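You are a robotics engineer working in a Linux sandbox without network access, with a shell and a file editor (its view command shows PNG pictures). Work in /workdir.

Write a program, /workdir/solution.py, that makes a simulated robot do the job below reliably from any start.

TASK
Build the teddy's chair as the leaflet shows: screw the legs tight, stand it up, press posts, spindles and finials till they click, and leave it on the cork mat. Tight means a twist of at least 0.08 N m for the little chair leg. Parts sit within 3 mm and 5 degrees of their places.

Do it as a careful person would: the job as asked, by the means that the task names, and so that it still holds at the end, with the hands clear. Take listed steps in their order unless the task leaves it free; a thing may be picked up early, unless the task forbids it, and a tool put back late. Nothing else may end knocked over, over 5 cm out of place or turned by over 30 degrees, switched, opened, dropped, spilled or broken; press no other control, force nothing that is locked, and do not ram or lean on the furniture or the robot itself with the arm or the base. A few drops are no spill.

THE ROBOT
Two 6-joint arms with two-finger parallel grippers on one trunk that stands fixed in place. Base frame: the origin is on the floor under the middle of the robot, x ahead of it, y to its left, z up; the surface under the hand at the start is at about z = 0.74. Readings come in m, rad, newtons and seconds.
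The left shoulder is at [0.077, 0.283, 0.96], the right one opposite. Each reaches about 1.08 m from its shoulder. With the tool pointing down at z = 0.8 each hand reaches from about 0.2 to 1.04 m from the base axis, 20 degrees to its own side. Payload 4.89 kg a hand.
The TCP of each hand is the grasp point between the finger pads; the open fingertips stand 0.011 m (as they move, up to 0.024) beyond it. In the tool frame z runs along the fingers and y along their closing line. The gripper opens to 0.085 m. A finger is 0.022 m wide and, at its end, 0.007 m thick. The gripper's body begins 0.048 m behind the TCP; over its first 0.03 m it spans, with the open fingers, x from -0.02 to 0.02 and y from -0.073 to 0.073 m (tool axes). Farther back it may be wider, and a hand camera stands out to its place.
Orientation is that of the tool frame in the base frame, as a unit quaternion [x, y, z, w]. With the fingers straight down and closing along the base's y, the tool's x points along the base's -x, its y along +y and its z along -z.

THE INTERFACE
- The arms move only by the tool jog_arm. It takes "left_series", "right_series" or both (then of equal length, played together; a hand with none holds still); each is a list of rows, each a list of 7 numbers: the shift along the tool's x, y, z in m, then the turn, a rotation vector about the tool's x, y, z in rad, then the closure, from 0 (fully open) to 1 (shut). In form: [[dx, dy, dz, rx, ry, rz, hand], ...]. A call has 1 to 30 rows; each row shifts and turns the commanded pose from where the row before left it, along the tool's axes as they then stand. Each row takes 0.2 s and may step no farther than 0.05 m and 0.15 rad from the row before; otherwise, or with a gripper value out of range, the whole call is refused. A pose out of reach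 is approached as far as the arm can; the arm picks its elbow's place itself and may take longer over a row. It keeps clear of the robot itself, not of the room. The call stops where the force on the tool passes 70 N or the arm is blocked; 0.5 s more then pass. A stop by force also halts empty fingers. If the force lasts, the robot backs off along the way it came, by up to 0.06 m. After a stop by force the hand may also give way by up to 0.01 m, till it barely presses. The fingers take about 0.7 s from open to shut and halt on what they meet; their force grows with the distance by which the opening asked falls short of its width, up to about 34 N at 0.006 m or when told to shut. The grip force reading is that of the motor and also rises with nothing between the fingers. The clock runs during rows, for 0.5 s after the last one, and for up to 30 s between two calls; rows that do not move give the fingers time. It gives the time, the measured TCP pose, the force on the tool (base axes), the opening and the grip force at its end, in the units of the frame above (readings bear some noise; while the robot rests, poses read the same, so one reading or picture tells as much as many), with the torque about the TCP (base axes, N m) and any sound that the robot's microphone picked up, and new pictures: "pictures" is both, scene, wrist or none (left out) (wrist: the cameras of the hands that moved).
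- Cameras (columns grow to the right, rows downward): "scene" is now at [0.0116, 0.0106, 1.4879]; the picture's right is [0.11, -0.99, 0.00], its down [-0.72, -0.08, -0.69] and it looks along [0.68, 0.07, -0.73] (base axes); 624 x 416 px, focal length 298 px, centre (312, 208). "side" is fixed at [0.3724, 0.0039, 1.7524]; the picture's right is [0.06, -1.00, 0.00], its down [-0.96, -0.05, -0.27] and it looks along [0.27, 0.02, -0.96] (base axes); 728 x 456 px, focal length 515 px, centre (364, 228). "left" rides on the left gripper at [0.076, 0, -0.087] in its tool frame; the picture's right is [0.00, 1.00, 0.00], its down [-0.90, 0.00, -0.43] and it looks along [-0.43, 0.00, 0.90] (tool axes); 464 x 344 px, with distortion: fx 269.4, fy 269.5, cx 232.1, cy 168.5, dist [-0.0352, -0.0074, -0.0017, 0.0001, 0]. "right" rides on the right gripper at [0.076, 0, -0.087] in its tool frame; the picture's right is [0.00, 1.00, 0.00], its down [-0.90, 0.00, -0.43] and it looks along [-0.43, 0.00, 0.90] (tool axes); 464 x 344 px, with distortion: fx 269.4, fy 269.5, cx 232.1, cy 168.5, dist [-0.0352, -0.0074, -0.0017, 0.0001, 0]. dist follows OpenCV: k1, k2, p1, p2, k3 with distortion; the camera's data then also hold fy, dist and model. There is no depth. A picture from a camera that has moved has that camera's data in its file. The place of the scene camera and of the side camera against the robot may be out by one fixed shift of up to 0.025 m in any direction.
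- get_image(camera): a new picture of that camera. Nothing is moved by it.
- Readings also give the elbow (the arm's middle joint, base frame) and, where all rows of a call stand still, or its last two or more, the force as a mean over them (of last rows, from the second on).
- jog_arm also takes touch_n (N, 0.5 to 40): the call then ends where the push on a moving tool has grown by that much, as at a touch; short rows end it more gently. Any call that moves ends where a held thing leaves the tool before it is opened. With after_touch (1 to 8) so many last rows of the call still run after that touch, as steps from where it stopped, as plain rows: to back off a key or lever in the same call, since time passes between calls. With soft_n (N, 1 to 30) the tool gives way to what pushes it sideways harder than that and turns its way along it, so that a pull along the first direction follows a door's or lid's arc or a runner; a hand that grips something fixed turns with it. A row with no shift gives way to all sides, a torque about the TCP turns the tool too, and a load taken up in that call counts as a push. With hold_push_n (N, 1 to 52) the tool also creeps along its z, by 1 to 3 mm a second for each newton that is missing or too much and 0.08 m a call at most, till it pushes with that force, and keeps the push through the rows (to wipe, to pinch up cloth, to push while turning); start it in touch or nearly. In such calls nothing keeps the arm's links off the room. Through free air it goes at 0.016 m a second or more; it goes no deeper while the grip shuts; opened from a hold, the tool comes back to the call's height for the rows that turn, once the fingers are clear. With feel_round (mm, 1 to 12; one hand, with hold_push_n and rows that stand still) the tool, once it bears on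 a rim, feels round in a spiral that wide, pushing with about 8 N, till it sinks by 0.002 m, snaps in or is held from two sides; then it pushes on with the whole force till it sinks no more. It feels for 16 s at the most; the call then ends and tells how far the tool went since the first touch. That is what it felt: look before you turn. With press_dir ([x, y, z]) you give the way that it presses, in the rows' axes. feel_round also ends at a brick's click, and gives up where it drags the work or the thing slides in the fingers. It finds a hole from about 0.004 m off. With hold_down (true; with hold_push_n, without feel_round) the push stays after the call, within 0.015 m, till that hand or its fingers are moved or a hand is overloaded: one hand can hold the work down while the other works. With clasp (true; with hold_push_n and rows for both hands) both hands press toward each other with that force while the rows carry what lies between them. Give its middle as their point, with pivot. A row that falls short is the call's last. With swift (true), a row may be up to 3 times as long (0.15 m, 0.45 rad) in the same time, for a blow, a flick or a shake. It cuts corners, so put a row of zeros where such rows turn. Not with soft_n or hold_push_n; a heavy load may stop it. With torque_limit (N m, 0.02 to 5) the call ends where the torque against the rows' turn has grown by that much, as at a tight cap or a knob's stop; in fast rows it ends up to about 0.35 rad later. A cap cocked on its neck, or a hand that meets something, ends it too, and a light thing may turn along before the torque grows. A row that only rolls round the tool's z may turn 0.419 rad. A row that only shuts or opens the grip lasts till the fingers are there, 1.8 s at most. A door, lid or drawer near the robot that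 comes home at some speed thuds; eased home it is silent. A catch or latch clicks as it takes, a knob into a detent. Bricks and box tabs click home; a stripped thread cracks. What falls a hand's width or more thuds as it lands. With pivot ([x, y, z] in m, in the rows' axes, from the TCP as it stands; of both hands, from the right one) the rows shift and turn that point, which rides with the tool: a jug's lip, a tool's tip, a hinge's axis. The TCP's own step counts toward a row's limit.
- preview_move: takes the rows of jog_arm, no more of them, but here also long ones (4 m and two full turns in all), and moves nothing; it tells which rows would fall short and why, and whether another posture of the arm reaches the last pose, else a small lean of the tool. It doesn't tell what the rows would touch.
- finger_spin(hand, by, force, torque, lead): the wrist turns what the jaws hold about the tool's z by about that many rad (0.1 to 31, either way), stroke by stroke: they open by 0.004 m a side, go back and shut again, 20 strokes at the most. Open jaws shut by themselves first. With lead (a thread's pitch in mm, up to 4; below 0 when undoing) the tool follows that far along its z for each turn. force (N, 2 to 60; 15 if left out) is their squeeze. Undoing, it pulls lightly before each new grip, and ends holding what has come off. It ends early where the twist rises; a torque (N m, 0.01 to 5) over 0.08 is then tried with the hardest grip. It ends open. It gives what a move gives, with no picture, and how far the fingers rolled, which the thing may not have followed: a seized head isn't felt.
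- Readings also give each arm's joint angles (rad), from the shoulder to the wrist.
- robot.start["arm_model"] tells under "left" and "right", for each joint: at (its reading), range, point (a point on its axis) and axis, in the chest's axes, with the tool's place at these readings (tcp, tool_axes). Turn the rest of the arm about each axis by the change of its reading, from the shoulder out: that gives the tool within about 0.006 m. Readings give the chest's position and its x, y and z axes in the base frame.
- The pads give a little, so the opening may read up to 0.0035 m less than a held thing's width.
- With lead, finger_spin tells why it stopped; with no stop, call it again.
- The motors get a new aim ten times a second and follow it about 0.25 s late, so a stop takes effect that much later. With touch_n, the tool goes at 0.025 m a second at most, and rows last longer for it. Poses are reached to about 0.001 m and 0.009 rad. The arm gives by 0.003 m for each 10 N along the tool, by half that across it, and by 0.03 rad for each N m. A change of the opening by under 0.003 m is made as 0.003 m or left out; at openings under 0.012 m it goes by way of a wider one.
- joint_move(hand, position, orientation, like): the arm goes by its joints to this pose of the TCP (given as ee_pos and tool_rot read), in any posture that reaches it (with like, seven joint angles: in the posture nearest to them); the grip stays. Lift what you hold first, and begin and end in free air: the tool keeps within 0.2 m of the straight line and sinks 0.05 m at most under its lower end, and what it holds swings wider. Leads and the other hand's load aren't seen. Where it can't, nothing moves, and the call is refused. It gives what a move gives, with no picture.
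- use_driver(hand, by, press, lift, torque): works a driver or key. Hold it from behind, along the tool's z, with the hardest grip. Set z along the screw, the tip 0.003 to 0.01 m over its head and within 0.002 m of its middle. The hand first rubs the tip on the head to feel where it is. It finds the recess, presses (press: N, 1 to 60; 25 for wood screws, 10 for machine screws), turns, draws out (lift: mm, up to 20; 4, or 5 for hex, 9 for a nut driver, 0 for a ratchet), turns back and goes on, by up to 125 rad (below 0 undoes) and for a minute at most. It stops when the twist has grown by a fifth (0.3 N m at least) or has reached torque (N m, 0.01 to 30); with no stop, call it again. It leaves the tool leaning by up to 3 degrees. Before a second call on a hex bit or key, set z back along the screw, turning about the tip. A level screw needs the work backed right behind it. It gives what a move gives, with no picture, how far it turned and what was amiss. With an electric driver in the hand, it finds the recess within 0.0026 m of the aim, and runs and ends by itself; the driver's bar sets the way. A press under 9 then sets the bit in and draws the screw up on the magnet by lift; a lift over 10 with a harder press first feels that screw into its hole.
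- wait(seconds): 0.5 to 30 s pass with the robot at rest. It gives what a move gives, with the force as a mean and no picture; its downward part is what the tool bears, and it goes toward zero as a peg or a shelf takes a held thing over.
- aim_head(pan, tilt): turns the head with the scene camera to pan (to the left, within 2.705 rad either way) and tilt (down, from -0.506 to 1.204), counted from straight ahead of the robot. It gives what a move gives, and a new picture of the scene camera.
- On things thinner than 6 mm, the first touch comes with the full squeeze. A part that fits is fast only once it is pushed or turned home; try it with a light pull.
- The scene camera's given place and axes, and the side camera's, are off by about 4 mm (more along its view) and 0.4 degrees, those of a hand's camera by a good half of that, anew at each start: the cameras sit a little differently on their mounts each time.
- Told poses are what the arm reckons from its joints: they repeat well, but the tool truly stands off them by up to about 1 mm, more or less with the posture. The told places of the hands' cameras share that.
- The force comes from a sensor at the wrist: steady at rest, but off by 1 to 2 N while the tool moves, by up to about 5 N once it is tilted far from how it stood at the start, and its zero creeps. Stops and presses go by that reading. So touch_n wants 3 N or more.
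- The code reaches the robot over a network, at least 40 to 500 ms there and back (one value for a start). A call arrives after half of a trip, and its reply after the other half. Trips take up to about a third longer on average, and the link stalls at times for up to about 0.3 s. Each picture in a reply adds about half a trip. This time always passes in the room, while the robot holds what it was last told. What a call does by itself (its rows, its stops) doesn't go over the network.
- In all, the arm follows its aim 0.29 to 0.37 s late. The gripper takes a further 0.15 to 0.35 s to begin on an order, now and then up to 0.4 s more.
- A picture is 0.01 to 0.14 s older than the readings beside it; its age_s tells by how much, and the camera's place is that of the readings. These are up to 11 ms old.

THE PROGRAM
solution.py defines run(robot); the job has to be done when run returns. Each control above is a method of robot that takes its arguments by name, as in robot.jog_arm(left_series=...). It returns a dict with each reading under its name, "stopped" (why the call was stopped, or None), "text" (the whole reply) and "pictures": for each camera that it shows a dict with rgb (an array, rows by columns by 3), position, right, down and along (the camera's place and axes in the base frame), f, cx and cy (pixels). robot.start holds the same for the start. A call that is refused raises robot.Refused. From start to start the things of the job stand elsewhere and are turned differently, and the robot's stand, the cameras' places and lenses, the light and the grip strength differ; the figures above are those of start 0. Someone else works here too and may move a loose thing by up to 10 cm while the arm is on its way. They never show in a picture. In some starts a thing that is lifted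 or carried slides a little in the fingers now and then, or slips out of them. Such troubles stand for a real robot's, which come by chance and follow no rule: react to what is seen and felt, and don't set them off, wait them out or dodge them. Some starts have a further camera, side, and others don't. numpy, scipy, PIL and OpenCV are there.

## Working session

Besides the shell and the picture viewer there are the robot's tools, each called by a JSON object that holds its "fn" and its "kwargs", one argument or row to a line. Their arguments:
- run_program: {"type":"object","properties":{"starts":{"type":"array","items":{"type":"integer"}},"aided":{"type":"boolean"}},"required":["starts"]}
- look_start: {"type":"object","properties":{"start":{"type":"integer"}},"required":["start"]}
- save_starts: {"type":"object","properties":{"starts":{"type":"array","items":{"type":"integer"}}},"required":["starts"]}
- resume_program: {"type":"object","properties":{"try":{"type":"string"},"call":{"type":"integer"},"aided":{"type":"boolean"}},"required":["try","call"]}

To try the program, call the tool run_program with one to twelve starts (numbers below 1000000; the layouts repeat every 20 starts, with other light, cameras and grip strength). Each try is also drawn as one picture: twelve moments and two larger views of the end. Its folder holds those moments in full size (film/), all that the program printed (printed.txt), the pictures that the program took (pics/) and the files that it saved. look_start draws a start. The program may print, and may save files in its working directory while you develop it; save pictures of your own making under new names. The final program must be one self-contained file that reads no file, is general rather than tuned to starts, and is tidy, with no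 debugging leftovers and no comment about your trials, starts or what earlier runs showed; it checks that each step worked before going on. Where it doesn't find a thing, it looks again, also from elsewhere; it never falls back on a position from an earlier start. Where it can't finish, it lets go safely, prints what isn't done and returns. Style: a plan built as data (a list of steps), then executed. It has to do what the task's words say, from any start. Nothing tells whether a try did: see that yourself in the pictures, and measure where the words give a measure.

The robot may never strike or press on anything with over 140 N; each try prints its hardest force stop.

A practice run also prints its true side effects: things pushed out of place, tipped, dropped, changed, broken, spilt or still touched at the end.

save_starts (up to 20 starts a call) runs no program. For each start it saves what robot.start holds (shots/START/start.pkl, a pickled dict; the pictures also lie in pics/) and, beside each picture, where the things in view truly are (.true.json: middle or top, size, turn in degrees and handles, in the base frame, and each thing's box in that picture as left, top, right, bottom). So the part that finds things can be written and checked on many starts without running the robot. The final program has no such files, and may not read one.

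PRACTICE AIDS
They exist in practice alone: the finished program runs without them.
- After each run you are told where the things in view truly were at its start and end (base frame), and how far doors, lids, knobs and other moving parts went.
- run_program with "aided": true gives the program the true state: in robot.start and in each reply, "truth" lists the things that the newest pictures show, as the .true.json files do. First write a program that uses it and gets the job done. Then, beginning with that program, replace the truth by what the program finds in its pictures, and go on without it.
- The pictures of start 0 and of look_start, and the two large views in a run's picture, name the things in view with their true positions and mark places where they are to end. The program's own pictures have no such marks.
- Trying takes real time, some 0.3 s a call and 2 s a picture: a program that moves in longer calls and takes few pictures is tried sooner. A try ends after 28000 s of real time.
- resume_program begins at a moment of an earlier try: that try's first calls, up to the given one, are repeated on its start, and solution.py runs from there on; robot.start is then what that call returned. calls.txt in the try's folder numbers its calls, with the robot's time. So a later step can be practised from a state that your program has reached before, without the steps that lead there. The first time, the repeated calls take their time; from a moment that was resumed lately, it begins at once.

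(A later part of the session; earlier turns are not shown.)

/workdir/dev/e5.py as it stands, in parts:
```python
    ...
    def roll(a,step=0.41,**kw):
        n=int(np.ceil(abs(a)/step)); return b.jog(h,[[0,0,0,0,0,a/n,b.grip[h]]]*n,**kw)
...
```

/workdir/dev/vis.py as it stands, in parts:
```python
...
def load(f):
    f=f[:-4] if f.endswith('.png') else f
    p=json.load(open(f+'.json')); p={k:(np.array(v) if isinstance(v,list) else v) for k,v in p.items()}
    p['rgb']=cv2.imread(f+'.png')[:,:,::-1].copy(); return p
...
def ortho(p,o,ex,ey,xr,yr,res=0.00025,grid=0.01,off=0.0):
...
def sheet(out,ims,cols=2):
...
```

{"fn": "resume_program", "kwargs": {
  "try": "005_start0",
  "call": 12,
  "aided": true
}}

```text
start 0: the program ran to its end; ended at 98 s after 64 calls; force stops 0; side effects: wc leg3 is still touched; picture: runs/006_start0/film.png
truly, at the start (base frame, m): cork mat top [0.718, 0.102, 0.744], turned -110.0 degrees; little chair seat middle [0.718, 0.102, 0.753], turned 70.0 degrees; armrest middle [0.729, 0.32, 0.773], turned -90.0 degrees; armrest middle [0.64, 0.408, 0.773], turned 0.0 degrees; top rail middle [0.58, -0.255, 0.777], turned -90.0 degrees; little chair leg middle [0.769, 0.443, 0.818], turned -90.0 degrees; little chair leg middle [0.769, 0.378, 0.818], turned -90.0 degrees; little chair leg middle [0.704, 0.443, 0.818], turned -90.0 degrees; little chair leg middle [0.704, 0.378, 0.818], turned -90.0 degrees; back post middle [0.76, -0.195, 0.824], turned -90.0 degrees; back post middle [0.76, -0.315, 0.824], turned -90.0 degrees; short arm post middle [0.645, -0.195, 0.789], turned -90.0 degrees; short arm post middle [0.645, -0.315, 0.789], turned -90.0 degrees; back spindle middle [0.703, -0.195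, 0.821], turned -90.0 degrees; back spindle middle [0.73, -0.255, 0.821], turned -90.0 degrees; back spindle middle [0.703, -0.315, 0.821], turned -90.0 degrees
truly, at the end (base frame, m): cork mat top [0.719, 0.102, 0.744], turned -110.0 degrees; little chair seat middle [0.718, 0.102, 0.753], turned 68.0 degrees; armrest middle [0.729, 0.32, 0.773], turned -90.0 degrees; armrest middle [0.64, 0.408, 0.773], turned 0.0 degrees; top rail middle [0.58, -0.255, 0.777], turned -90.0 degrees; little chair leg middle [0.769, 0.443, 0.818], turned -90.0 degrees; little chair leg middle [0.769, 0.378, 0.818], turned -90.0 degrees; little chair leg middle [0.704, 0.443, 0.818], turned -90.0 degrees; little chair leg middle [0.697, 0.162, 0.82], turned -92.0 degrees; back post middle [0.76, -0.195, 0.824], turned -90.0 degrees; back post middle [0.76, -0.315, 0.824], turned -90.0 degrees; short arm post middle [0.645, -0.195, 0.789], turned -90.0 degrees; short arm post middle [0.645, -0.315, 0.789], turned -90.0 degrees; back spindle middle [0.703, -0.195, 0.821], turned -90.0 degrees; back spindle middle [0.73, -0.255, 0.821], turned -90.0 degrees; back spindle middle [0.703, -0.315, 0.821], turned -90.0 degrees
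[t] t=82.2 p=[696.6 162.  847.8] z=[-0.0015 -0.0014 -1.    ] yaw=86.8 F=[-5.5, -0.7, 23.4] T=[-0.01, 0.09, 0.13] w=0.0208 g=34.0 stop=None | 
  [t] t=83.3 p=[696.5 162.  847.3] z=[ 0.0013 -0.0015 -1.    ] yaw=84.0 F=[-6.1, -0.7, 24.7] T=[0.04, 0.09, 0.16] w=0.0208 g=33.9 stop=None | 
  [t] t=84.4 p=[696.7 162.1 845.3] z=[ 0.0082 -0.0035 -1.    ] yaw=81.1 F=[-2.7, -1.1, 20.7] T=[0.04, 0.0, 0.15] w=0.0208 g=33.6 stop=None | 
    TRUE [([0.719, 0.103, 0.753], 70.0), ([0.697, 0.162, 0.82], -91.0)]
  [t] t=85.5 p=[696.4 161.9 842.8] z=[ 0.0021  0.0069 -1.    ] yaw=78.1 F=[-1.8, 0.7, 20.0] T=[0.07, 0.05, 0.12] w=0.0211 g=33.8 stop=None | 
  [t] t=86.6 p=[696.3 162.1 840.6] z=[ 0.0063  0.0049 -1.    ] yaw=75.0 F=[-2.4, 2.3, 21.1] T=[-0.08, 0.07, 0.01] w=0.0211 g=33.9 stop=None | 
  [t] t=87.7 p=[696.5 162.3 838.9] z=[ 0.0033  0.0022 -1.    ] yaw=67.2 F=[-7.4, 1.3, 23.7] T=[0.1, -0.16, 0.32] w=0.0211 g=34.0 stop=None | 
    TRUE [([0.719, 0.103, 0.753], 70.0), ([0.697, 0.162, 0.82], -91.0)]
  [t] t=88.9 p=[696.5 162.2 838.8] z=[ 0.0017  0.001  -1.    ] yaw=58.8 F=[-4.7, 1.3, 25.4] T=[0.03, -0.01, 0.56] w=0.0205 g=33.9 stop=None | 
  [t] t=90.0 p=[696.7 162.5 838.8] z=[ 0.0063  0.0007 -1.    ] yaw=50.4 F=[-4.6, 1.9, 25.0] T=[0.07, -0.07, 0.61] w=0.0211 g=33.6 stop=None | 
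  [t] t=91.1 p=[696.8 162.6 838.8] z=[ 0.0063  0.0003 -1.    ] yaw=41.9 F=[-5.5, 2.2, 25.2] T=[0.06, -0.19, 0.51] w=0.0211 g=33.8 stop=None | 
    TRUE [([0.719, 0.103, 0.753], 69.0), ([0.697, 0.162, 0.82], -91.0)]
  [t] t=92.2 p=[697.4 162.6 838.6] z=[ 0.0077  0.0023 -1.    ] yaw=33.0 F=[-4.8, 1.7, 25.6] T=[0.16, -0.15, 0.41] w=0.0208 g=33.9 stop=None | 
  [t] t=93.3 p=[697.6 162.6 838.6] z=[ 0.0098  0.0022 -0.9999] yaw=25.0 F=[-1.9, 1.1, 23.9] T=[0.1, -0.06, 0.69] w=0.0208 g=33.9 stop=None | 
  [t] t=94.4 p=[697.6 162.5 838.6] z=[ 0.0079  0.0011 -1.    ] yaw=16.0 F=[-2.8, 1.1, 24.7] T=[0.1, -0.12, 0.57] w=0.0211 g=33.1 stop=None | 
    TRUE [([0.718, 0.102, 0.753], 68.0), ([0.697, 0.162, 0.82], -92.0)]
  [t] t=95.6 p=[697.9 162.4 838.6] z=[ 0.0121 -0.0012 -0.9999] yaw=7.2 F=[-1.0, 2.2, 23.7] T=[-0.05, -0.02, 0.47] w=0.0211 g=33.8 stop=None | 
  [t] t=96.7 p=[698.1 162.3 838.6] z=[ 0.012   0.0019 -0.9999] yaw=-1.0 F=[-3.1, 1.6, 23.7] T=[-0.1, -0.28, 0.5] w=0.0208 g=33.9 stop=None | 
  [t] t=97.7 p=[698.3 162.1 838.6] z=[ 0.012  -0.001  -0.9999] yaw=-9.8 F=[-2.1, -0.7, 23.8] T=[-0.16, -0.17, 0.65] w=0.0211 g=33.7 stop=None | 
    TRUE [([0.718, 0.102, 0.753], 68.0), ([0.697, 0.162, 0.82], -92.0)]
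```

```bash
cd /workdir; d=$(ls -d runs/* | tail -1); echo $d; sed 's/ z=\[[^]]*\]//; s/stop=.*|\(.*\)|/\1|/' $d/printed.txt | cut -c1-260
```

```text
runs/006_start0
  [turn] t=14.8 p=[696.1 162.6 880.8] yaw=-149.1 F=[-0.9, 0.2, 6.0] T=[0.02, 0.01, 0.02] w=0.0175 g=34.2 stop=None | 
["left joints allow a turn about the tool's z of: [0.524, -5.411]"]
    TRUE [([0.718, 0.103, 0.753], 70.0), ([0.696, 0.162, 0.824], 121.0)]
  [regrip] t=21.1 p=[695.7 162.5 877.6] yaw=149.1 F=[-0.7, 0.2, 0.0] T=[-0.03, -0.1, 0.0] w=0.0185 g=33.8 stop=None | 
  [turn] t=25.3 p=[695.9 162.5 876.8] yaw=-148.8 F=[-1.7, -0.5, 6.4] T=[0.1, 0.02, 0.04] w=0.0185 g=34.0 stop=None | 
["left joints allow a turn about the tool's z of: [0.524, -5.411]"]
    TRUE [([0.718, 0.103, 0.753], 70.0), ([0.696, 0.162, 0.823], -177.0)]
  [regrip] t=31.9 p=[695.8 162.6 873.3] yaw=149.0 F=[-0.3, -0.3, 0.1] T=[0.03, -0.04, -0.01] w=0.0191 g=34.3 stop=None | 
  [turn] t=36.0 p=[696.1 162.6 872.6] yaw=-148.9 F=[-2.9, 0.6, 9.3] T=[0.03, -0.03, 0.0] w=0.0191 g=33.8 stop=None | 
["left joints allow a turn about the tool's z of: [0.524, -5.411]"]
    TRUE [([0.718, 0.103, 0.753], 70.0), ([0.696, 0.162, 0.822], -115.0)]
  [regrip] t=42.2 p=[695.9 162.5 869.8] yaw=149.1 F=[-0.5, -0.1, 0.1] T=[0.0, -0.06, 0.01] w=0.0195 g=33.6 stop=None | 
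  [turn] t=45.9 p=[696.1 162.6 868.6] yaw=-148.9 F=[-0.6, -0.2, 6.3] T=[0.14, -0.09, 0.03] w=0.0195 g=33.8 stop=None | 
["left joints allow a turn about the tool's z of: [0.524, -5.411]"]
    TRUE [([0.719, 0.103, 0.753], 70.0), ([0.696, 0.162, 0.821], -53.0)]
  [regrip] t=52.5 p=[695.6 162.9 865.3] yaw=148.8 F=[0.1, 0.1, 0.6] T=[0.03, -0.01, 0.03] w=0.0205 g=33.2 stop=None | 
  [turn] t=56.2 p=[695.7 162.5 864.5] yaw=-149.1 F=[-2.2, 0.8, 6.1] T=[0.02, -0.04, 0.01] w=0.0205 g=33.8 stop=None | 
["left joints allow a turn about the tool's z of: [0.524, -5.411]"]
    TRUE [([0.718, 0.103, 0.753], 70.0), ([0.696, 0.162, 0.82], 9.0)]
  [regrip] t=62.5 p=[696.1 162.4 861.2] yaw=149.0 F=[0.1, 0.1, 0.5] T=[0.03, 0.0, 0.01] w=0.0205 g=34.0 stop=None | 
STOP left stopped in row 5 (left hand): the torque grew by the amount asked; the commanded pose is now the measured one
  [turn] t=64.5 p=[696.1 162.4 861. ] yaw=66.6 F=[-0.3, 0.2, 0.5] T=[0.02, -0.06, -0.07] w=0.0205 g=33.6 stop=stopped in row 5 (left hand): the torque grew by the amount asked; the commanded pose is now the measured one | stopped in row 5 (left hand): the torq
["left joints allow a turn about the tool's z of: [4.363, -1.571]"]
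    TRUE []
  [regrip] t=68.7 p=[696.2 162.3 861.1] yaw=115.1 F=[-0.2, -1.0, 0.8] T=[0.13, -0.02, 0.0] w=0.0205 g=33.5 stop=None | 
    TRUE [([0.719, 0.103, 0.753], 70.0), ([0.696, 0.162, 0.82], -74.0)]
  [push] t=71.0 p=[696.4 162.2 860.8] yaw=115.0 F=[-5.5, 1.2, 24.0] T=[0.12, 0.16, -0.07] w=0.0205 g=34.1 stop=None | 
  [t] t=72.1 p=[696.2 162.1 859.8] yaw=112.4 F=[-4.9, 1.7, 22.0] T=[-0.04, 0.07, 0.0] w=0.0205 g=33.6 stop=None | 
  [t] t=73.2 p=[696.3 162.  859. ] yaw=109.2 F=[-5.1, -1.2, 24.0] T=[0.02, 0.04, 0.03] w=0.0205 g=34.0 stop=None | 
  [t] t=74.3 p=[696.4 161.9 858.1] yaw=106.4 F=[-5.1, -1.1, 24.0] T=[0.04, 0.07, 0.04] w=0.0201 g=33.6 stop=None | 
    TRUE [([0.719, 0.103, 0.753], 70.0), ([0.696, 0.162, 0.82], -74.0)]
  [t] t=75.5 p=[696.4 161.8 857.3] yaw=103.6 F=[-4.1, -1.4, 21.4] T=[-0.02, 0.15, 0.1] w=0.0201 g=33.7 stop=None | 
  [t] t=76.6 p=[696.6 161.8 854.9] yaw=100.9 F=[-4.4, -1.8, 21.0] T=[0.06, 0.02, 0.11] w=0.0205 g=34.1 stop=None | 
  [t] t=77.7 p=[696.4 161.8 853.6] yaw=98.2 F=[-4.6, -0.8, 22.1] T=[-0.08, 0.06, 0.12] w=0.0205 g=33.5 stop=None | 
    TRUE [([0.719, 0.103, 0.753], 70.0), ([0.696, 0.162, 0.82], -78.0)]
  [t] t=78.8 p=[696.5 161.9 852.3] yaw=95.7 F=[-5.0, -1.1, 22.7] T=[0.04, 0.14, 0.14] w=0.0205 g=33.6 stop=None | 
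  [t] t=79.9 p=[696.6 162.  851.3] yaw=92.4 F=[-5.0, -0.7, 22.5] T=[-0.01, 0.21, 0.15] w=0.0205 g=33.6 stop=None | 
  [t] t=81.0 p=[696.4 161.9 848.5] yaw=89.6 F=[-5.1, -0.3, 20.7] T=[-0.05, 0.1, 0.14] w=0.0208 g=33.7 stop=None | 
    TRUE [([0.719, 0.103, 0.753], 70.0), ([0.697, 0.162, 0.82], -85.0)]
  [t] t=82.2 p=[696.6 162.  847.8] yaw=86.8 F=[-5.5, -0.7, 23.4] T=[-0.01, 0.09, 0.13] w=0.0208 g=34.0 stop=None | 
  [t] t=83.3 p=[696.5 162.  847.3] yaw=84.0 F=[-6.1, -0.7, 24.7] T=[0.04, 0.09, 0.16] w=0.0208 g=33.9 stop=None | 
  [t] t=84.4 p=[696.7 162.1 845.3] yaw=81.1 F=[-2.7, -1.1, 20.7] T=[0.04, 0.0, 0.15] w=0.0208 g=33.6 stop=None | 
    TRUE [([0.719, 0.103, 0.753], 70.0), ([0.697, 0.162, 0.82], -91.0)]
  [t] t=85.5 p=[696.4 161.9 842.8] yaw=78.1 F=[-1.8, 0.7, 20.0] T=[0.07, 0.05, 0.12] w=0.0211 g=33.8 stop=None | 
  [t] t=86.6 p=[696.3 162.1 840.6] yaw=75.0 F=[-2.4, 2.3, 21.1] T=[-0.08, 0.07, 0.01] w=0.0211 g=33.9 stop=None | 
  [t] t=87.7 p=[696.5 162.3 838.9] yaw=67.2 F=[-7.4, 1.3, 23.7] T=[0.1, -0.16, 0.32] w=0.0211 g=34.0 stop=None | 
    TRUE [([0.719, 0.103, 0.753], 70.0), ([0.697, 0.162, 0.82], -91.0)]
  [t] t=88.9 p=[696.5 162.2 838.8] yaw=58.8 F=[-4.7, 1.3, 25.4] T=[0.03, -0.01, 0.56] w=0.0205 g=33.9 stop=None | 
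  [t] t=90.0 p=[696.7 162.5 838.8] yaw=50.4 F=[-4.6, 1.9, 25.0] T=[0.07, -0.07, 0.61] w=0.0211 g=33.6 stop=None | 
  [t] t=91.1 p=[696.8 162.6 838.8] yaw=41.9 F=[-5.5, 2.2, 25.2] T=[0.06, -0.19, 0.51] w=0.0211 g=33.8 stop=None | 
    TRUE [([0.719, 0.103, 0.753], 69.0), ([0.697, 0.162, 0.82], -91.0)]
  [t] t=92.2 p=[697.4 162.6 838.6] yaw=33.0 F=[-4.8, 1.7, 25.6] T=[0.16, -0.15, 0.41] w=0.0208 g=33.9 stop=None | 
  [t] t=93.3 p=[697.6 162.6 838.6] yaw=25.0 F=[-1.9, 1.1, 23.9] T=[0.1, -0.06, 0.69] w=0.0208 g=33.9 stop=None | 
  [t] t=94.4 p=[697.6 162.5 838.6] yaw=16.0 F=[-2.8, 1.1, 24.7] T=[0.1, -0.12, 0.57] w=0.0211 g=33.1 stop=None | 
    TRUE [([0.718, 0.102, 0.753], 68.0), ([0.697, 0.162, 0.82], -92.0)]
  [t] t=95.6 p=[697.9 162.4 838.6] yaw=7.2 F=[-1.0, 2.2, 23.7] T=[-0.05, -0.02, 0.47] w=0.0211 g=33.8 stop=None | 
  [t] t=96.7 p=[698.1 162.3 838.6] yaw=-1.0 F=[-3.1, 1.6, 23.7] T=[-0.1, -0.28, 0.5] w=0.0208 g=33.9 stop=None | 
  [t] t=97.7 p=[698.3 162.1 838.6] yaw=-9.8 F=[-2.1, -0.7, 23.8] T=[-0.16, -0.17, 0.65] w=0.0211 g=33.7 stop=None | 
    TRUE [([0.718, 0.102, 0.753], 68.0), ([0.697, 0.162, 0.82], -92.0)]
```

```bash
cd /workdir; cat >> dev/vis.py <<'E'
from scipy.spatial.transform import Rotation as Rot
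CN=np.array([[0,1,0],[-0.90254,0,-0.43061],[-0.43061,0,0.90254]]).T
CAL0={'left':([-0.0758,-0.6346,0.0938],[0.2209,0.1129,0.2391],[-0.5228,-0.9388,-0.6013],[75.7421,0.0116,-86.8007]),
      'right':([0.3222,-0.5661,-1.5064],[0.139,0.2555,-0.0186],[-0.26,1.0252,1.8209],[75.7055,-0.077,-86.3588])}
def load0(f):
    p=load(f); t,r,w,m=[np.array(v) for v in CAL0['left' if 'left' in f else 'right']]
    C=np.c_[p['right'],p['down'],p['along']]; R=C@CN.T
    P=p['position']-w/1000-R@m/1000
    C=C@Rot.from_rotvec(np.radians(r)).as_matrix()
    p.update(position=P+R@([.076,0,-.087]+t/1000),right=C[:,0],down=C[:,1],along=C[:,2],P=P,R=R); return p
E
python3 - <<'E'
import sys; sys.path.insert(0,'dev')
from vis import *
d='runs/003_start0/pics/'
A=ortho(load0(d+'008_left'),[0.68,0.387,0.76],[0,-1,0],[1,0,0],(-.1,.1),(-.135,.135))
B=ortho(load0(d+'008_left'),[0.68,0.387,0.778],[0,-1,0],[1,0,0],(-.1,.1),(-.135,.135))
C=ortho(load0(d+'020_right'),[0.67,-0.255,0.76],[0,-1,0],[1,0,0],(-.1,.1),(-.135,.135))
D=ortho(load0(d+'020_right'),[0.67,-0.255,0.786],[0,-1,0],[1,0,0],(-.1,.1),(-.135,-.06))
E=ortho(load0(d+'013_left'),[0.585,0.387,0.76],[0,-1,0],[0,0,1],(-.1,.1),(-.03,.04))
F=ortho(load0(d+'025_right'),[0.58,-0.255,0.76],[0,-1,0],[0,0,1],(-.1,.1),(-.03,.05))
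sheet('tmp/a.png',[A,B,E,F],2)
sheet('tmp/b.png',[C,D],2)
E
```

```text
(no output)
```

View /workdir/tmp/a.png

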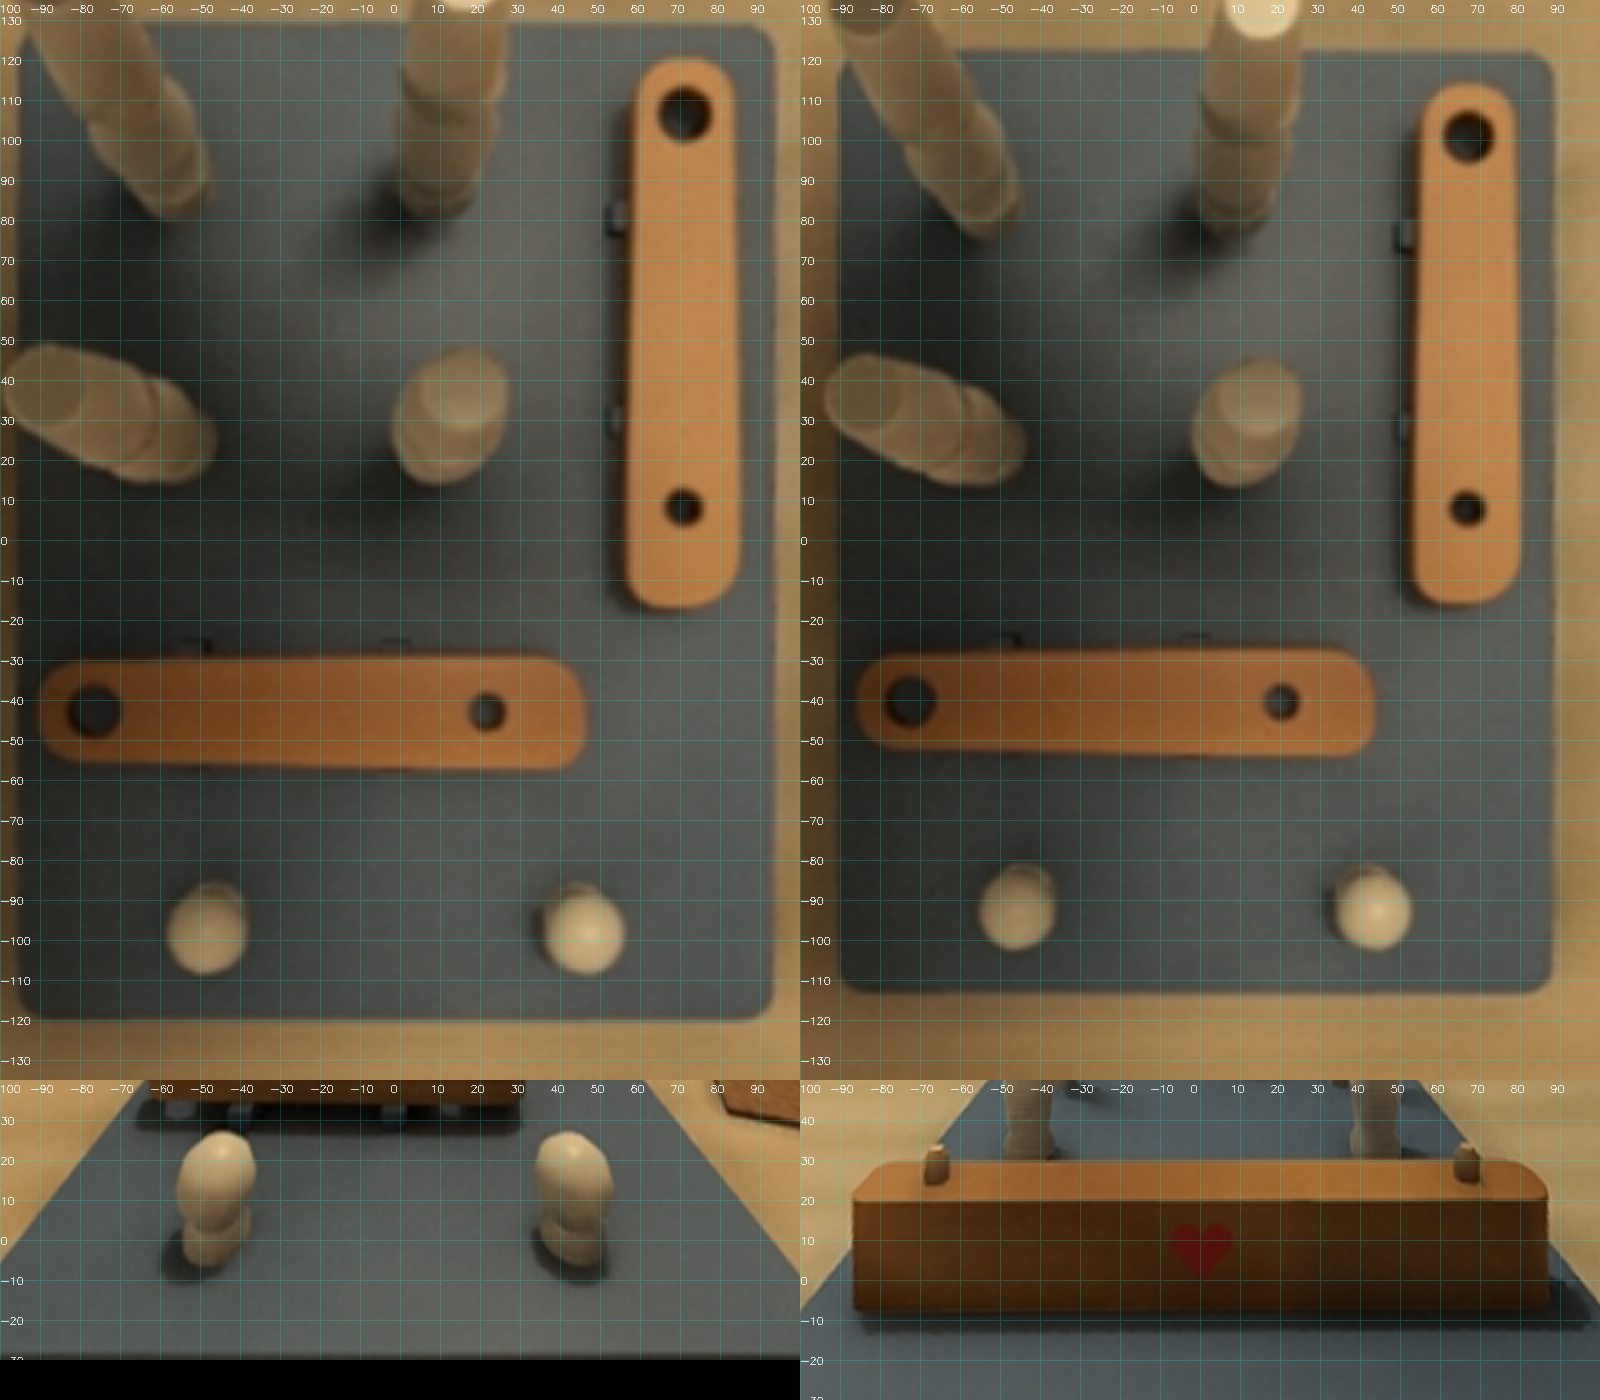

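View /workdir/tmp/b.png

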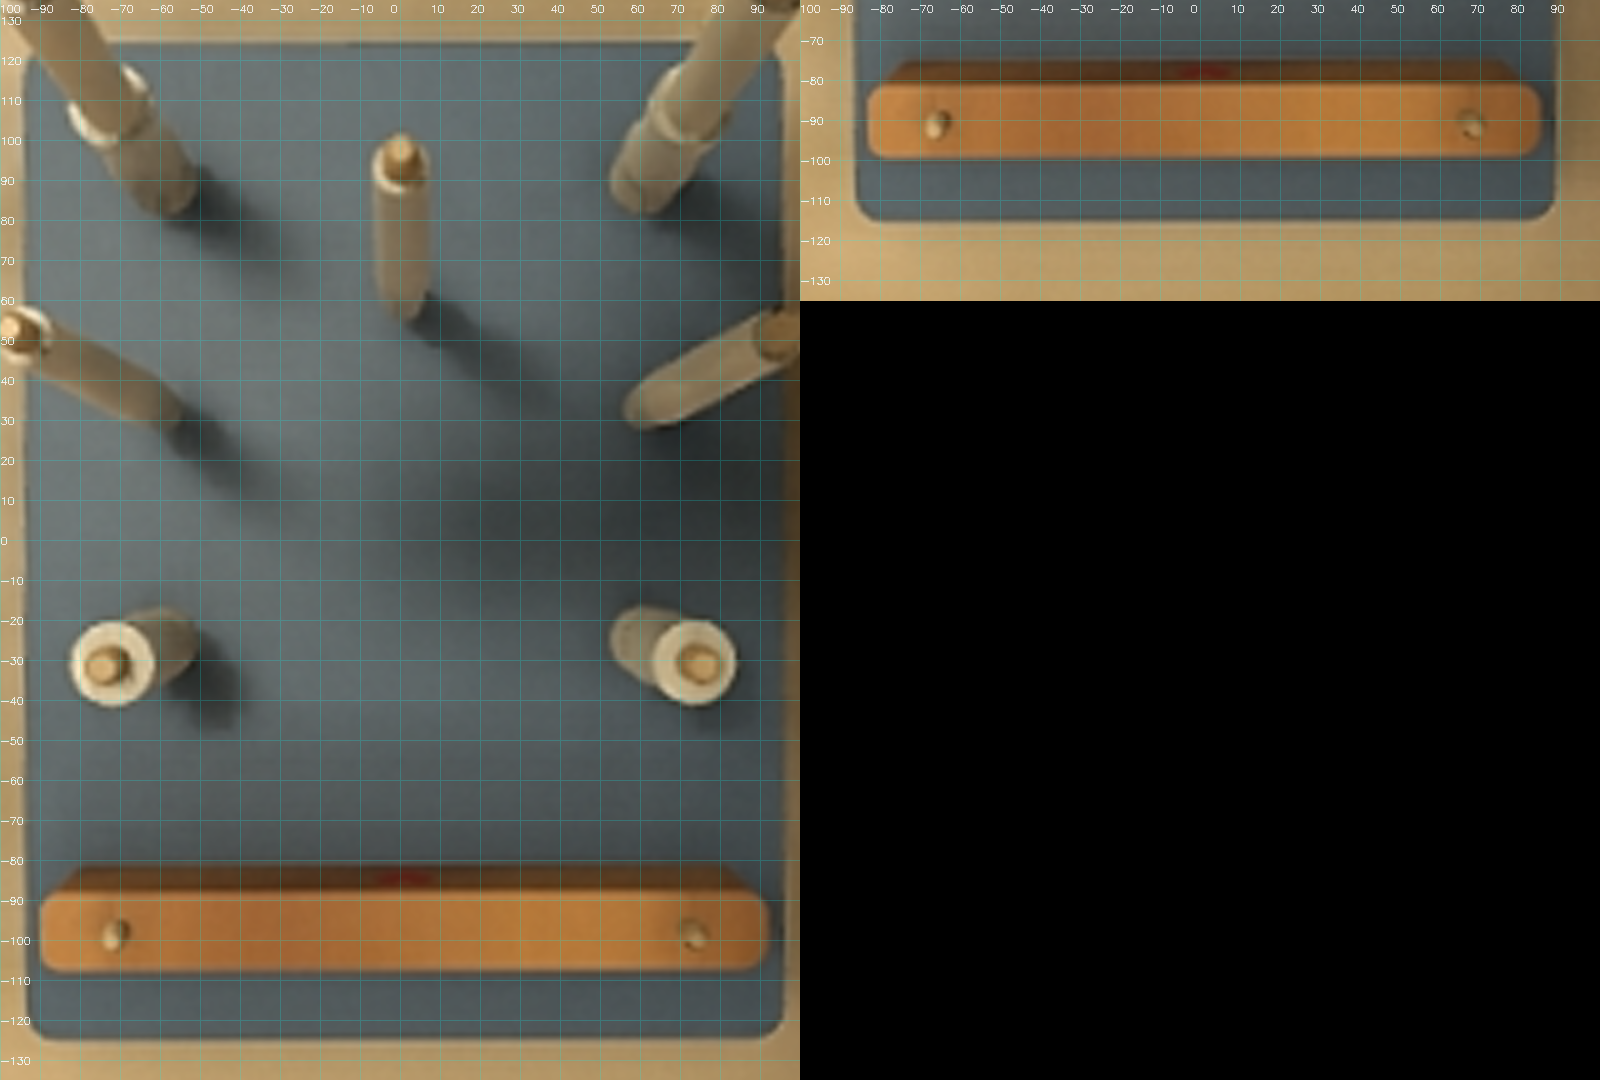

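```bash
cd /workdir; cat > dev/p1_vision.py <<'E'
"""Builds the teddy's chair with two arms, guided by the hand cameras and the wrist sensors."""

import itertools
from collections import namedtuple

import cv2
import numpy as np
from scipy.ndimage import gaussian_filter1d, map_coordinates
from scipy.optimize import least_squares
from scipy.spatial.transform import Rotation

MM = 0.001
UP = np.array([0.0, 0.0, 1.0])


class Trouble(Exception):
    """A step did not work."""


# ---------------------------------------------------------------- geometry

def turn(axis, degrees):
    return Rotation.from_euler(axis, degrees, degrees=True).as_matrix()


def unit(vectors):
    return vectors / np.linalg.norm(vectors, axis=-1, keepdims=True)


def mm(*values):
    return np.array(values, float) * MM


def wrap(degrees, period=360.0):
    return (degrees + period / 2) % period - period / 2


class Frame:
    """A place and a set of axes; calling it takes local points to the outer frame."""

    def __init__(self, origin=(0.0, 0.0, 0.0), axes=np.eye(3)):
        self.origin = np.array(origin, float)
        self.axes = np.array(axes, float)

    @classmethod
    def level(cls, origin, yaw=0.0):
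        return cls(origin, turn("z", yaw))

    def __call__(self, points):
        return np.asarray(points, float) @ self.axes.T + self.origin

    def __matmul__(self, other):
        return Frame(self(other.origin), self.axes @ other.axes)

    def __repr__(self):
        return f"{np.round(self.origin / MM, 1)} mm, yaw {self.yaw:.2f}, tilt {self.tilt:.2f}"

    def local(self, points):
        return (np.asarray(points, float) - self.origin) @ self.axes

    def inverse(self):
        return Frame(-self.origin @ self.axes, self.axes.T)

    def shifted(self, shift):
        return Frame(self.origin + shift, self.axes)

    def raised(self, height):
        return self.shifted(UP * height)

    def at_height(self, z):
        return self.raised(z - self.origin[2])

    def angle_to(self, other):
        return np.degrees(Rotation.from_matrix(self.axes.T @ other.axes).magnitude())

    def distance_to(self, other):
        return np.linalg.norm(self.origin - other.origin)

    @property
    def yaw(self):
        return np.degrees(np.arctan2(-self.axes[0, 1], self.axes[1, 1]))

    @property
    def tilt(self):
        return np.degrees(np.arccos(np.clip(self.axes[2, 2], -1, 1)))


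def pointing_down(yaw=0.0, pitch=0.0):
    """Tool axes with the camera looking toward yaw and the fingers swung that way by pitch."""
    return turn("z", yaw) @ turn("y", 180 - pitch)


# ---------------------------------------------------------------- pictures

CAMERA_PLACE = mm(76, 0, -87)
CAMERA_AXES = np.array([[0, 1, 0], [-0.90254, 0, -0.43061], [-0.43061, 0, 0.90254]]).T
RED = np.array([1.0, 0.0, 0.0])
WARM = np.array([1.0, 0.0, -1.0])


class View:
    """A picture with its camera. A hand camera's view also knows the tool and its opening."""

    def __init__(self, picture, tool=None, mount=None, opening=None):
        self.rgb = np.asarray(picture["rgb"], np.float32)
        self.focal = np.array([picture["f"], picture.get("fy", picture["f"])])
        self.centre = np.array([picture["cx"], picture["cy"]])
        self.lens = np.array(picture.get("dist", np.zeros(5)), float)
        axes = np.array([picture[key] for key in ("right", "down", "along")], float).T
        self.camera = Frame(picture["position"], Rotation.from_matrix(axes).as_matrix())
        self.tool, self.opening = None, opening
        if tool is not None:
            self.tool = Frame(tool.origin, self.camera.axes @ CAMERA_AXES.T)
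            self.camera = self.tool @ mount

    def project(self, points, camera=None):
        local = (camera or self.camera).local(points)
        depth = np.maximum(local[..., 2], 1e-6)
        x, y = np.clip(local[..., 0] / depth, -2, 2), np.clip(local[..., 1] / depth, -2, 2)
        k1, k2, p1, p2, k3 = self.lens
        square = x * x + y * y
        gain = 1 + np.minimum(square, 2) * (k1 + np.minimum(square, 2) * (k2 + k3))
        bent = np.stack([x * gain + 2 * p1 * x * y + p2 * (square + 2 * x * x),
                         y * gain + p1 * (square + 2 * y * y) + 2 * p2 * x * y], axis=-1)
        return self.centre + self.focal * bent

    def colours(self, points):
        pixels = self.project(points)
        where = [pixels[..., 1], pixels[..., 0]]
        return np.stack([map_coordinates(self.rgb[..., c], where, order=1, mode="nearest")
                         for c in range(3)], axis=-1)

    def shows(self, points, margin=2):
        """Whether the points lie in the picture and are not behind the fingers."""
        pixels = self.project(points)
        size = np.array(self.rgb.shape[1::-1]) - 1
        seen = np.all((pixels >= margin) & (pixels <= size - margin), axis=-1)
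        if self.tool is None:
            return seen
        eye = self.tool.local(self.camera.origin)
        ray = self.tool.local(points) - eye
        for face in mm(13, 0, -13):
            share = (face - eye[0]) / np.minimum(ray[..., 0], -1e-6)
            side = np.abs(eye[1] + share * ray[..., 1]) - self.opening / 2
            back = 27 * MM - (eye[2] + share * ray[..., 2])
            seen &= ~((share < 1) & (back > 0) & (side > -2 * MM) & (side < 12 * MM + 0.7 * back))
        return seen

    def pixel_size(self, points):
        return np.linalg.norm(points - self.camera.origin, axis=-1) / self.focal[0]


class Map:
    """A view redrawn from straight above, true to scale in the plane of its centre."""

    def __init__(self, view, centre, half, cell):
        self.cell = cell
        counts = np.round(np.broadcast_to(half, 2) / cell).astype(int)
        x, y = np.mgrid[-counts[0]:counts[0] + 1, -counts[1]:counts[1] + 1] * cell
        self.points = centre + np.stack([x, y, np.zeros_like(x)], axis=-1)
        self.rgb = view.colours(self.points)
        self.seen = view.shows(self.points)

    def blurred(self, image, width):
        return cv2.GaussianBlur(np.asarray(image, np.float32), (0, 0), width / self.cell)


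def tints(rgb):
    """Blue and green against red, on a log scale: shade hardly changes them."""
    logs = np.log(rgb + 6.0)
    return logs[..., 2] - logs[..., 0], logs[..., 1] - logs[..., 0]


def match_rectangle(chart, mask, size):
    """The level frame of the rectangle that best covers the mask, and the share it fills."""
    image = np.where(chart.seen, np.where(mask, 1.0, -1.0), 0.0).astype(np.float32)
    reach = int((np.hypot(*size) / 2 + 20 * MM) / chart.cell)
    x, y = np.mgrid[-reach:reach + 1, -reach:reach + 1] * chart.cell
    best = (-np.inf, None)
    for yaw in np.arange(-90, 90, 3.0):
        cos, sin = np.cos(np.radians(yaw)), np.sin(np.radians(yaw))
        outside = np.maximum(np.abs(x * cos + y * sin) - size[0] / 2,
                             np.abs(y * cos - x * sin) - size[1] / 2)
        inner, rim = outside < 0, (outside >= 0) & (outside < 15 * MM)
        kernel = (inner / inner.sum() - 0.5 * rim / rim.sum()).astype(np.float32)
        score = cv2.filter2D(image, -1, kernel, borderType=cv2.BORDER_CONSTANT)
        peak = np.unravel_index(np.argmax(score), score.shape)
        if score[peak] > best[0]:
            best = (score[peak], Frame.level(chart.points[peak], yaw))
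    return best[1], (best[0] + 0.5) / 2


def dark_spots(chart, radius, contrast=0.35, most=30):
    """Middles of round spots that are darker than all of the wood about them."""
    light = np.log(chart.blurred(chart.rgb[..., 0], radius / 3) + 8)
    reach = (radius + 3 * MM) / chart.cell
    angles = np.linspace(0, 2 * np.pi, 12, endpoint=False)
    shifts = np.round(reach * np.c_[np.cos(angles), np.sin(angles)]).astype(int)
    ring = np.min([np.roll(light, shift, (0, 1)) for shift in shifts], axis=0)
    depth = np.where(chart.seen, ring - light, 0).astype(np.float32)
    span = 2 * int(reach) + 1
    peaks = (depth == cv2.dilate(depth, np.ones((span, span)))) & (depth > contrast)
    return chart.points[peaks][np.argsort(-depth[peaks])[:most]]


def match_pattern(spots, pattern, near_yaw, tolerance=2.5 * MM):
    """The level frame that lays most pattern points on spots, and how many those are."""
    best = (0, -np.inf, None)
    for (a, b), (p, q) in itertools.product(itertools.combinations(pattern, 2),
                                            itertools.permutations(spots, 2)):
        if abs(np.linalg.norm(b - a) - np.linalg.norm(q - p)) > tolerance:
            continue
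        yaw = np.degrees(np.arctan2(*(q - p)[1::-1]) - np.arctan2(*(b - a)[1::-1]))
        frame = Frame.level((p + q) / 2 - turn("z", yaw) @ (a + b) / 2, yaw)
        gaps = np.linalg.norm(frame(pattern)[:, None] - spots, axis=-1).min(axis=1)
        hits = gaps < tolerance
        merit = -gaps[hits].sum() / tolerance - abs(wrap(yaw - near_yaw)) / 20
        if (hits.sum(), merit) > best[:2]:
            best = (hits.sum(), merit, frame)
    return best[2], best[0]


# An outline is a list of Edges. The key is the colour mix that drops on the outer side;
# without a key any change of colour counts.
Edges = namedtuple("Edges", "points tangents outward key")
Fit = namedtuple("Fit", "frame share spread shares")
SHIFT = (0, 1)
LEVEL = (0, 1, 5)


def circle(centre, radius, key, count=20):
    angles = np.linspace(0, 2 * np.pi, count, endpoint=False)
    outward = np.c_[np.cos(angles), np.sin(angles), np.zeros(count)]
    return Edges(centre + radius * outward, np.cross(UP, outward), outward, key)


def slab(corners, top, bottom, eye, key, spacing=4 * MM):
    """Outline of an upright prism seen from eye. Corners are x, y, radius, anticlockwise."""
    corners = np.array(corners)
    middles = corners[:, :2] - np.sign(corners[:, :2] - corners[:, :2].mean(0)) * corners[:, 2:]
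    points, outward = [], []
    for k, (middle, radius) in enumerate(zip(middles, corners[:, 2])):
        after, after_radius = middles[(k + 1) % 4], corners[(k + 1) % 4, 2]
        start = np.arctan2(*np.sign(corners[k, 1::-1] - corners[:, 1::-1].mean(0))) - np.pi / 4
        for angle in np.arange(start, start + np.pi / 2, spacing / radius):
            outward.append([np.cos(angle), np.sin(angle)])
            points.append(middle + radius * np.array(outward[-1]))
        normal = np.array([-np.sin(start), np.cos(start)])
        first, last = middle + radius * normal, after + after_radius * normal
        for share in np.arange(0, 1, spacing / np.linalg.norm(last - first)):
            outward.append(normal)
            points.append(first + share * (last - first))
    outward = np.c_[outward, np.zeros(len(points))]
    points = np.c_[points, np.full(len(points), top)]
    points[np.sum((eye - points) * outward, axis=1) > 0, 2] = bottom
    return Edges(points, np.cross(UP, outward), outward, key)


def measure_edges(view, frame, edges, reach):
    """For each edge point: its place, the way across it, and the offset and strength found."""
    points = frame(edges.points)
    across = unit(np.cross(points - view.camera.origin, edges.tangents @ frame.axes.T))
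    across *= np.sign(np.sum(across * (edges.outward @ frame.axes.T), axis=1))[:, None]
    pixel = view.pixel_size(points)
    count = int(np.ceil(3 * reach / np.median(pixel))) + 2
    step = (reach / (count - 2))
    line = points[:, None] + np.arange(-count - 4, count + 5)[:, None] * step * across[:, None]
    slope = -gaussian_filter1d(view.colours(line), 1.5, axis=1, order=1)[:, 4:-4]
    slope = np.linalg.norm(slope, axis=-1) if edges.key is None else slope @ edges.key
    peak = 1 + np.argmax(slope[:, 1:-1], axis=1)
    low, mid, high = (slope[np.arange(len(peak)), peak + k] for k in (-1, 0, 1))
    bend = np.minimum(low - 2 * mid + high, -1e-6)
    offset = (peak - count + np.clip((low - high) / (2 * bend), -1, 1)) * step
    strength = np.where((mid >= low) & (mid >= high), mid * pixel / step, 0)
    seen = view.shows(line[:, count + 4 + np.array([-4, 0, 4])]).all(axis=1)
    return points, across, offset, strength, pixel, seen


def fit_outline(views, outline, frame, free=LEVEL, reaches=(4, 2, 1.2), faint=3.0):
    """Moves frame along and about the free axes (0-2, 3-5) until outline lies on edges."""
    free = list(free)
    for reach in mm(*reaches):
        found = [(k, measure_edges(view, frame, edges, reach)) for view in views
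                 for k, edges in enumerate(outline(frame.local(view.camera.origin)))]
        group = np.concatenate([np.full(len(m[0]), k) for k, m in found])
        points, across, offset, strength, pixel, seen = (
            np.concatenate(column) for column in zip(*(m for _, m in found)))
        usable = seen & (strength > faint)
        motion = np.c_[across, np.cross(points - frame.origin, across)]
        motion = np.c_[motion[:, :3] @ frame.axes, motion[:, 3:] @ frame.axes][:, free]
        swell = group[:, None] == np.arange(group.max() + 1)
        design, wanted = np.c_[motion, swell] / pixel[:, None], offset / pixel
        prior = np.diag([1 / (10 * MM) if axis < 3 else 1 / 0.1 for axis in free]
                        + [1 / (0.15 * MM)] * swell.shape[1])
        change = np.zeros(design.shape[1])
        for width in np.geomspace(max(reach / np.median(pixel), 0.6), 0.4, 8):
            weight = usable / (1 + ((wanted - design @ change) / width) ** 2) ** 2
            normal = design.T @ (design * weight[:, None]) + prior ** 2
            change = np.linalg.solve(normal, design.T @ (weight * wanted))
        twist = np.zeros(6)
        twist[free] = change[:len(free)]
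        frame = frame @ Frame(twist[:3], Rotation.from_rotvec(twist[3:]).as_matrix())
    good = usable & (np.abs(wanted - design @ change) < 0.8)
    shares = (good @ swell) / np.maximum(seen @ swell, 0.5 * swell.sum(axis=0))
    spread = np.sqrt(np.diag(np.linalg.inv(normal)))[:len(free)]
    return Fit(frame, good.sum() / max(seen.sum(), 1), spread, shares)
E
cat > dev/t1.py <<'E'
import sys,pickle,json,glob,time; sys.path.insert(0,'dev')
exec(open('dev/p1_vision.py').read())
from vis import sheet
out=[]
for s in range(20):
    st=pickle.load(open(f'shots/{s}/start.pkl','rb'))
    v=View(st['pictures']['scene'])
    t=time.time()
    ch=Map(v,np.array([0.7,0,0.76]),np.array([0.3,0.75]),4*MM)
    b,g=tints(ch.rgb); core=ch.seen&(abs(ch.points[...,0]-0.72)<0.2)&(abs(ch.points[...,1])<.55)
    b0,g0=np.median(b[core]),np.median(g[core]); b-=b0; g-=g0
    blue=(b>0.35)&(g<b); brown=(g<-0.14)&(b<-0.15)
    L=match_rectangle(ch,blue&(ch.points[...,1]>0),(.25,.19)); R=match_rectangle(ch,blue&(ch.points[...,1]<0),(.25,.19)); M=match_rectangle(ch,brown,(.206,.246))
    T={t['name']:t for t in json.load(open(f'shots/{s}/pics/000_scene.true.json'))['things']}
    print(s,round(b0,2),round(g0,2),L[0],'%.2f'%L[1],'|',R[0],'%.2f'%R[1],'|',M[0],'%.2f'%M[1],T['cork mat']['top'],T['cork mat']['yaw']+90,round(time.time()-t,2))
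    im=ch.rgb[::-1,::-1,::-1].astype(np.uint8).copy(); m=np.stack([blue,brown*0,brown],-1)[::-1,::-1].astype(np.uint8)*255
    out+= [im,m]
sheet('tmp/a.png',out[:24],4)
E
python3 dev/t1.py | sed 's/, tilt 0.00//g; s/ 760. *\] mm//g'
```

```text
0 -0.52 -0.16 [672. 376., yaw -0.00 0.60 | [ 656. -248. , yaw -0.00 0.66 | [696. 100., yaw -18.00 0.90 [0.718, 0.102, 0.744] -20.0 0.43
1 -0.52 -0.17 [704. 224., yaw -3.00 0.59 | [ 700. -436. , yaw -0.00 0.68 | [ 664. -120. , yaw 12.00 0.93 [0.69, -0.131, 0.744] 11.0 0.43
2 -0.53 -0.15 [632. 192., yaw -0.00 0.61 | [ 660. -444. , yaw -0.00 0.70 | [ 672. -144. , yaw -0.00 0.95 [0.692, -0.154, 0.744] -1.0 0.42
3 -0.57 -0.18 [648. 324., yaw 27.00 0.59 | [ 632. -296. , yaw -0.00 0.66 | [608.  20., yaw 12.00 0.89 [0.656, 0.019, 0.744] 13.0 0.41
4 -0.62 -0.18 [696. 256., yaw 6.00 0.62 | [ 716. -396. , yaw -0.00 0.71 | [744. -52., yaw -21.00 0.94 [0.757, -0.058, 0.744] -22.0 0.41
5 -0.44 -0.12 [696. 344., yaw 18.00 0.61 | [ 712. -292. , yaw -0.00 0.67 | [740.  36., yaw -21.00 0.90 [0.766, 0.034, 0.744] -21.0 0.43
6 -0.55 -0.17 [680. 296., yaw -3.00 0.62 | [ 656. -340. , yaw -0.00 0.70 | [644. -28., yaw -18.00 0.92 [0.664, -0.036, 0.744] -16.0 0.4
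7 -0.42 -0.11 [756. 340., yaw -3.00 0.60 | [ 768. -300. , yaw -0.00 0.64 | [748.  -8., yaw -18.00 0.95 [0.76, -0.009, 0.744] -19.0 0.41
8 -0.63 -0.23 [720. 264., yaw -9.00 0.62 | [ 688. -396. , yaw -0.00 0.70 | [708. -84., yaw 15.00 0.95 [0.744, -0.089, 0.744] 17.0 0.42
9 -0.42 -0.11 [732. 228., yaw 12.00 0.62 | [ 712. -404. , yaw -0.00 0.68 | [692. -92., yaw 15.00 0.95 [0.708, -0.089, 0.744] 14.0 0.41
10 -0.46 -0.14 [748. 300., yaw 9.00 0.50 | [ 756. -340. , yaw -0.00 0.63 | [716. -36., yaw -0.00 0.93 [0.743, -0.044, 0.744] 0.0 0.41
11 -0.54 -0.17 [680. 360., yaw 9.00 0.58 | [ 660. -292. , yaw -0.00 0.67 | [640.   0., yaw -21.00 0.93 [0.66, -0.006, 0.744] -21.0 0.41
12 -0.51 -0.16 [680. 332., yaw 21.00 0.62 | [ 660. -300. , yaw -0.00 0.67 | [628.  24., yaw -18.00 0.92 [0.644, 0.027, 0.744] -17.0 0.42
13 -0.53 -0.18 [732. 336., yaw -12.00 0.61 | [ 688. -348. , yaw -0.00 0.67 | [720.  12., yaw 18.00 0.94 [0.759, 0.011, 0.744] 19.0 0.42
14 -0.52 -0.18 [672. 284., yaw 18.00 0.63 | [ 656. -352. , yaw -0.00 0.69 | [624. -28., yaw 15.00 0.95 [0.642, -0.026, 0.744] 15.0 0.42
15 -0.64 -0.24 [644. 288., yaw -9.00 0.60 | [ 656. -352. , yaw -0.00 0.69 | [632. -12., yaw 21.00 0.90 [0.655, -0.01, 0.744] 21.0 0.43
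16 -0.54 -0.16 [680. 276., yaw -9.00 0.61 | [ 656. -404. , yaw -0.00 0.71 | [640. -60., yaw -15.00 0.93 [0.663, -0.054, 0.744] -14.0 0.43
17 -0.43 -0.12 [684. 244., yaw -9.00 0.62 | [ 652. -396. , yaw -0.00 0.70 | [632. -80., yaw 15.00 0.92 [0.656, -0.078, 0.744] 16.0 0.41
18 -0.55 -0.17 [728. 300., yaw -30.00 0.60 | [ 700. -388. , yaw -0.00 0.57 | [736. -56., yaw -24.00 0.93 [0.766, -0.062, 0.744] -25.0 0.42
19 -0.53 -0.17 [680. 368., yaw -9.00 0.60 | [ 692. -304. , yaw -0.00 0.65 | [700.  32., yaw 24.00 0.91 [0.739, 0.045, 0.744] 24.0 0.43
```

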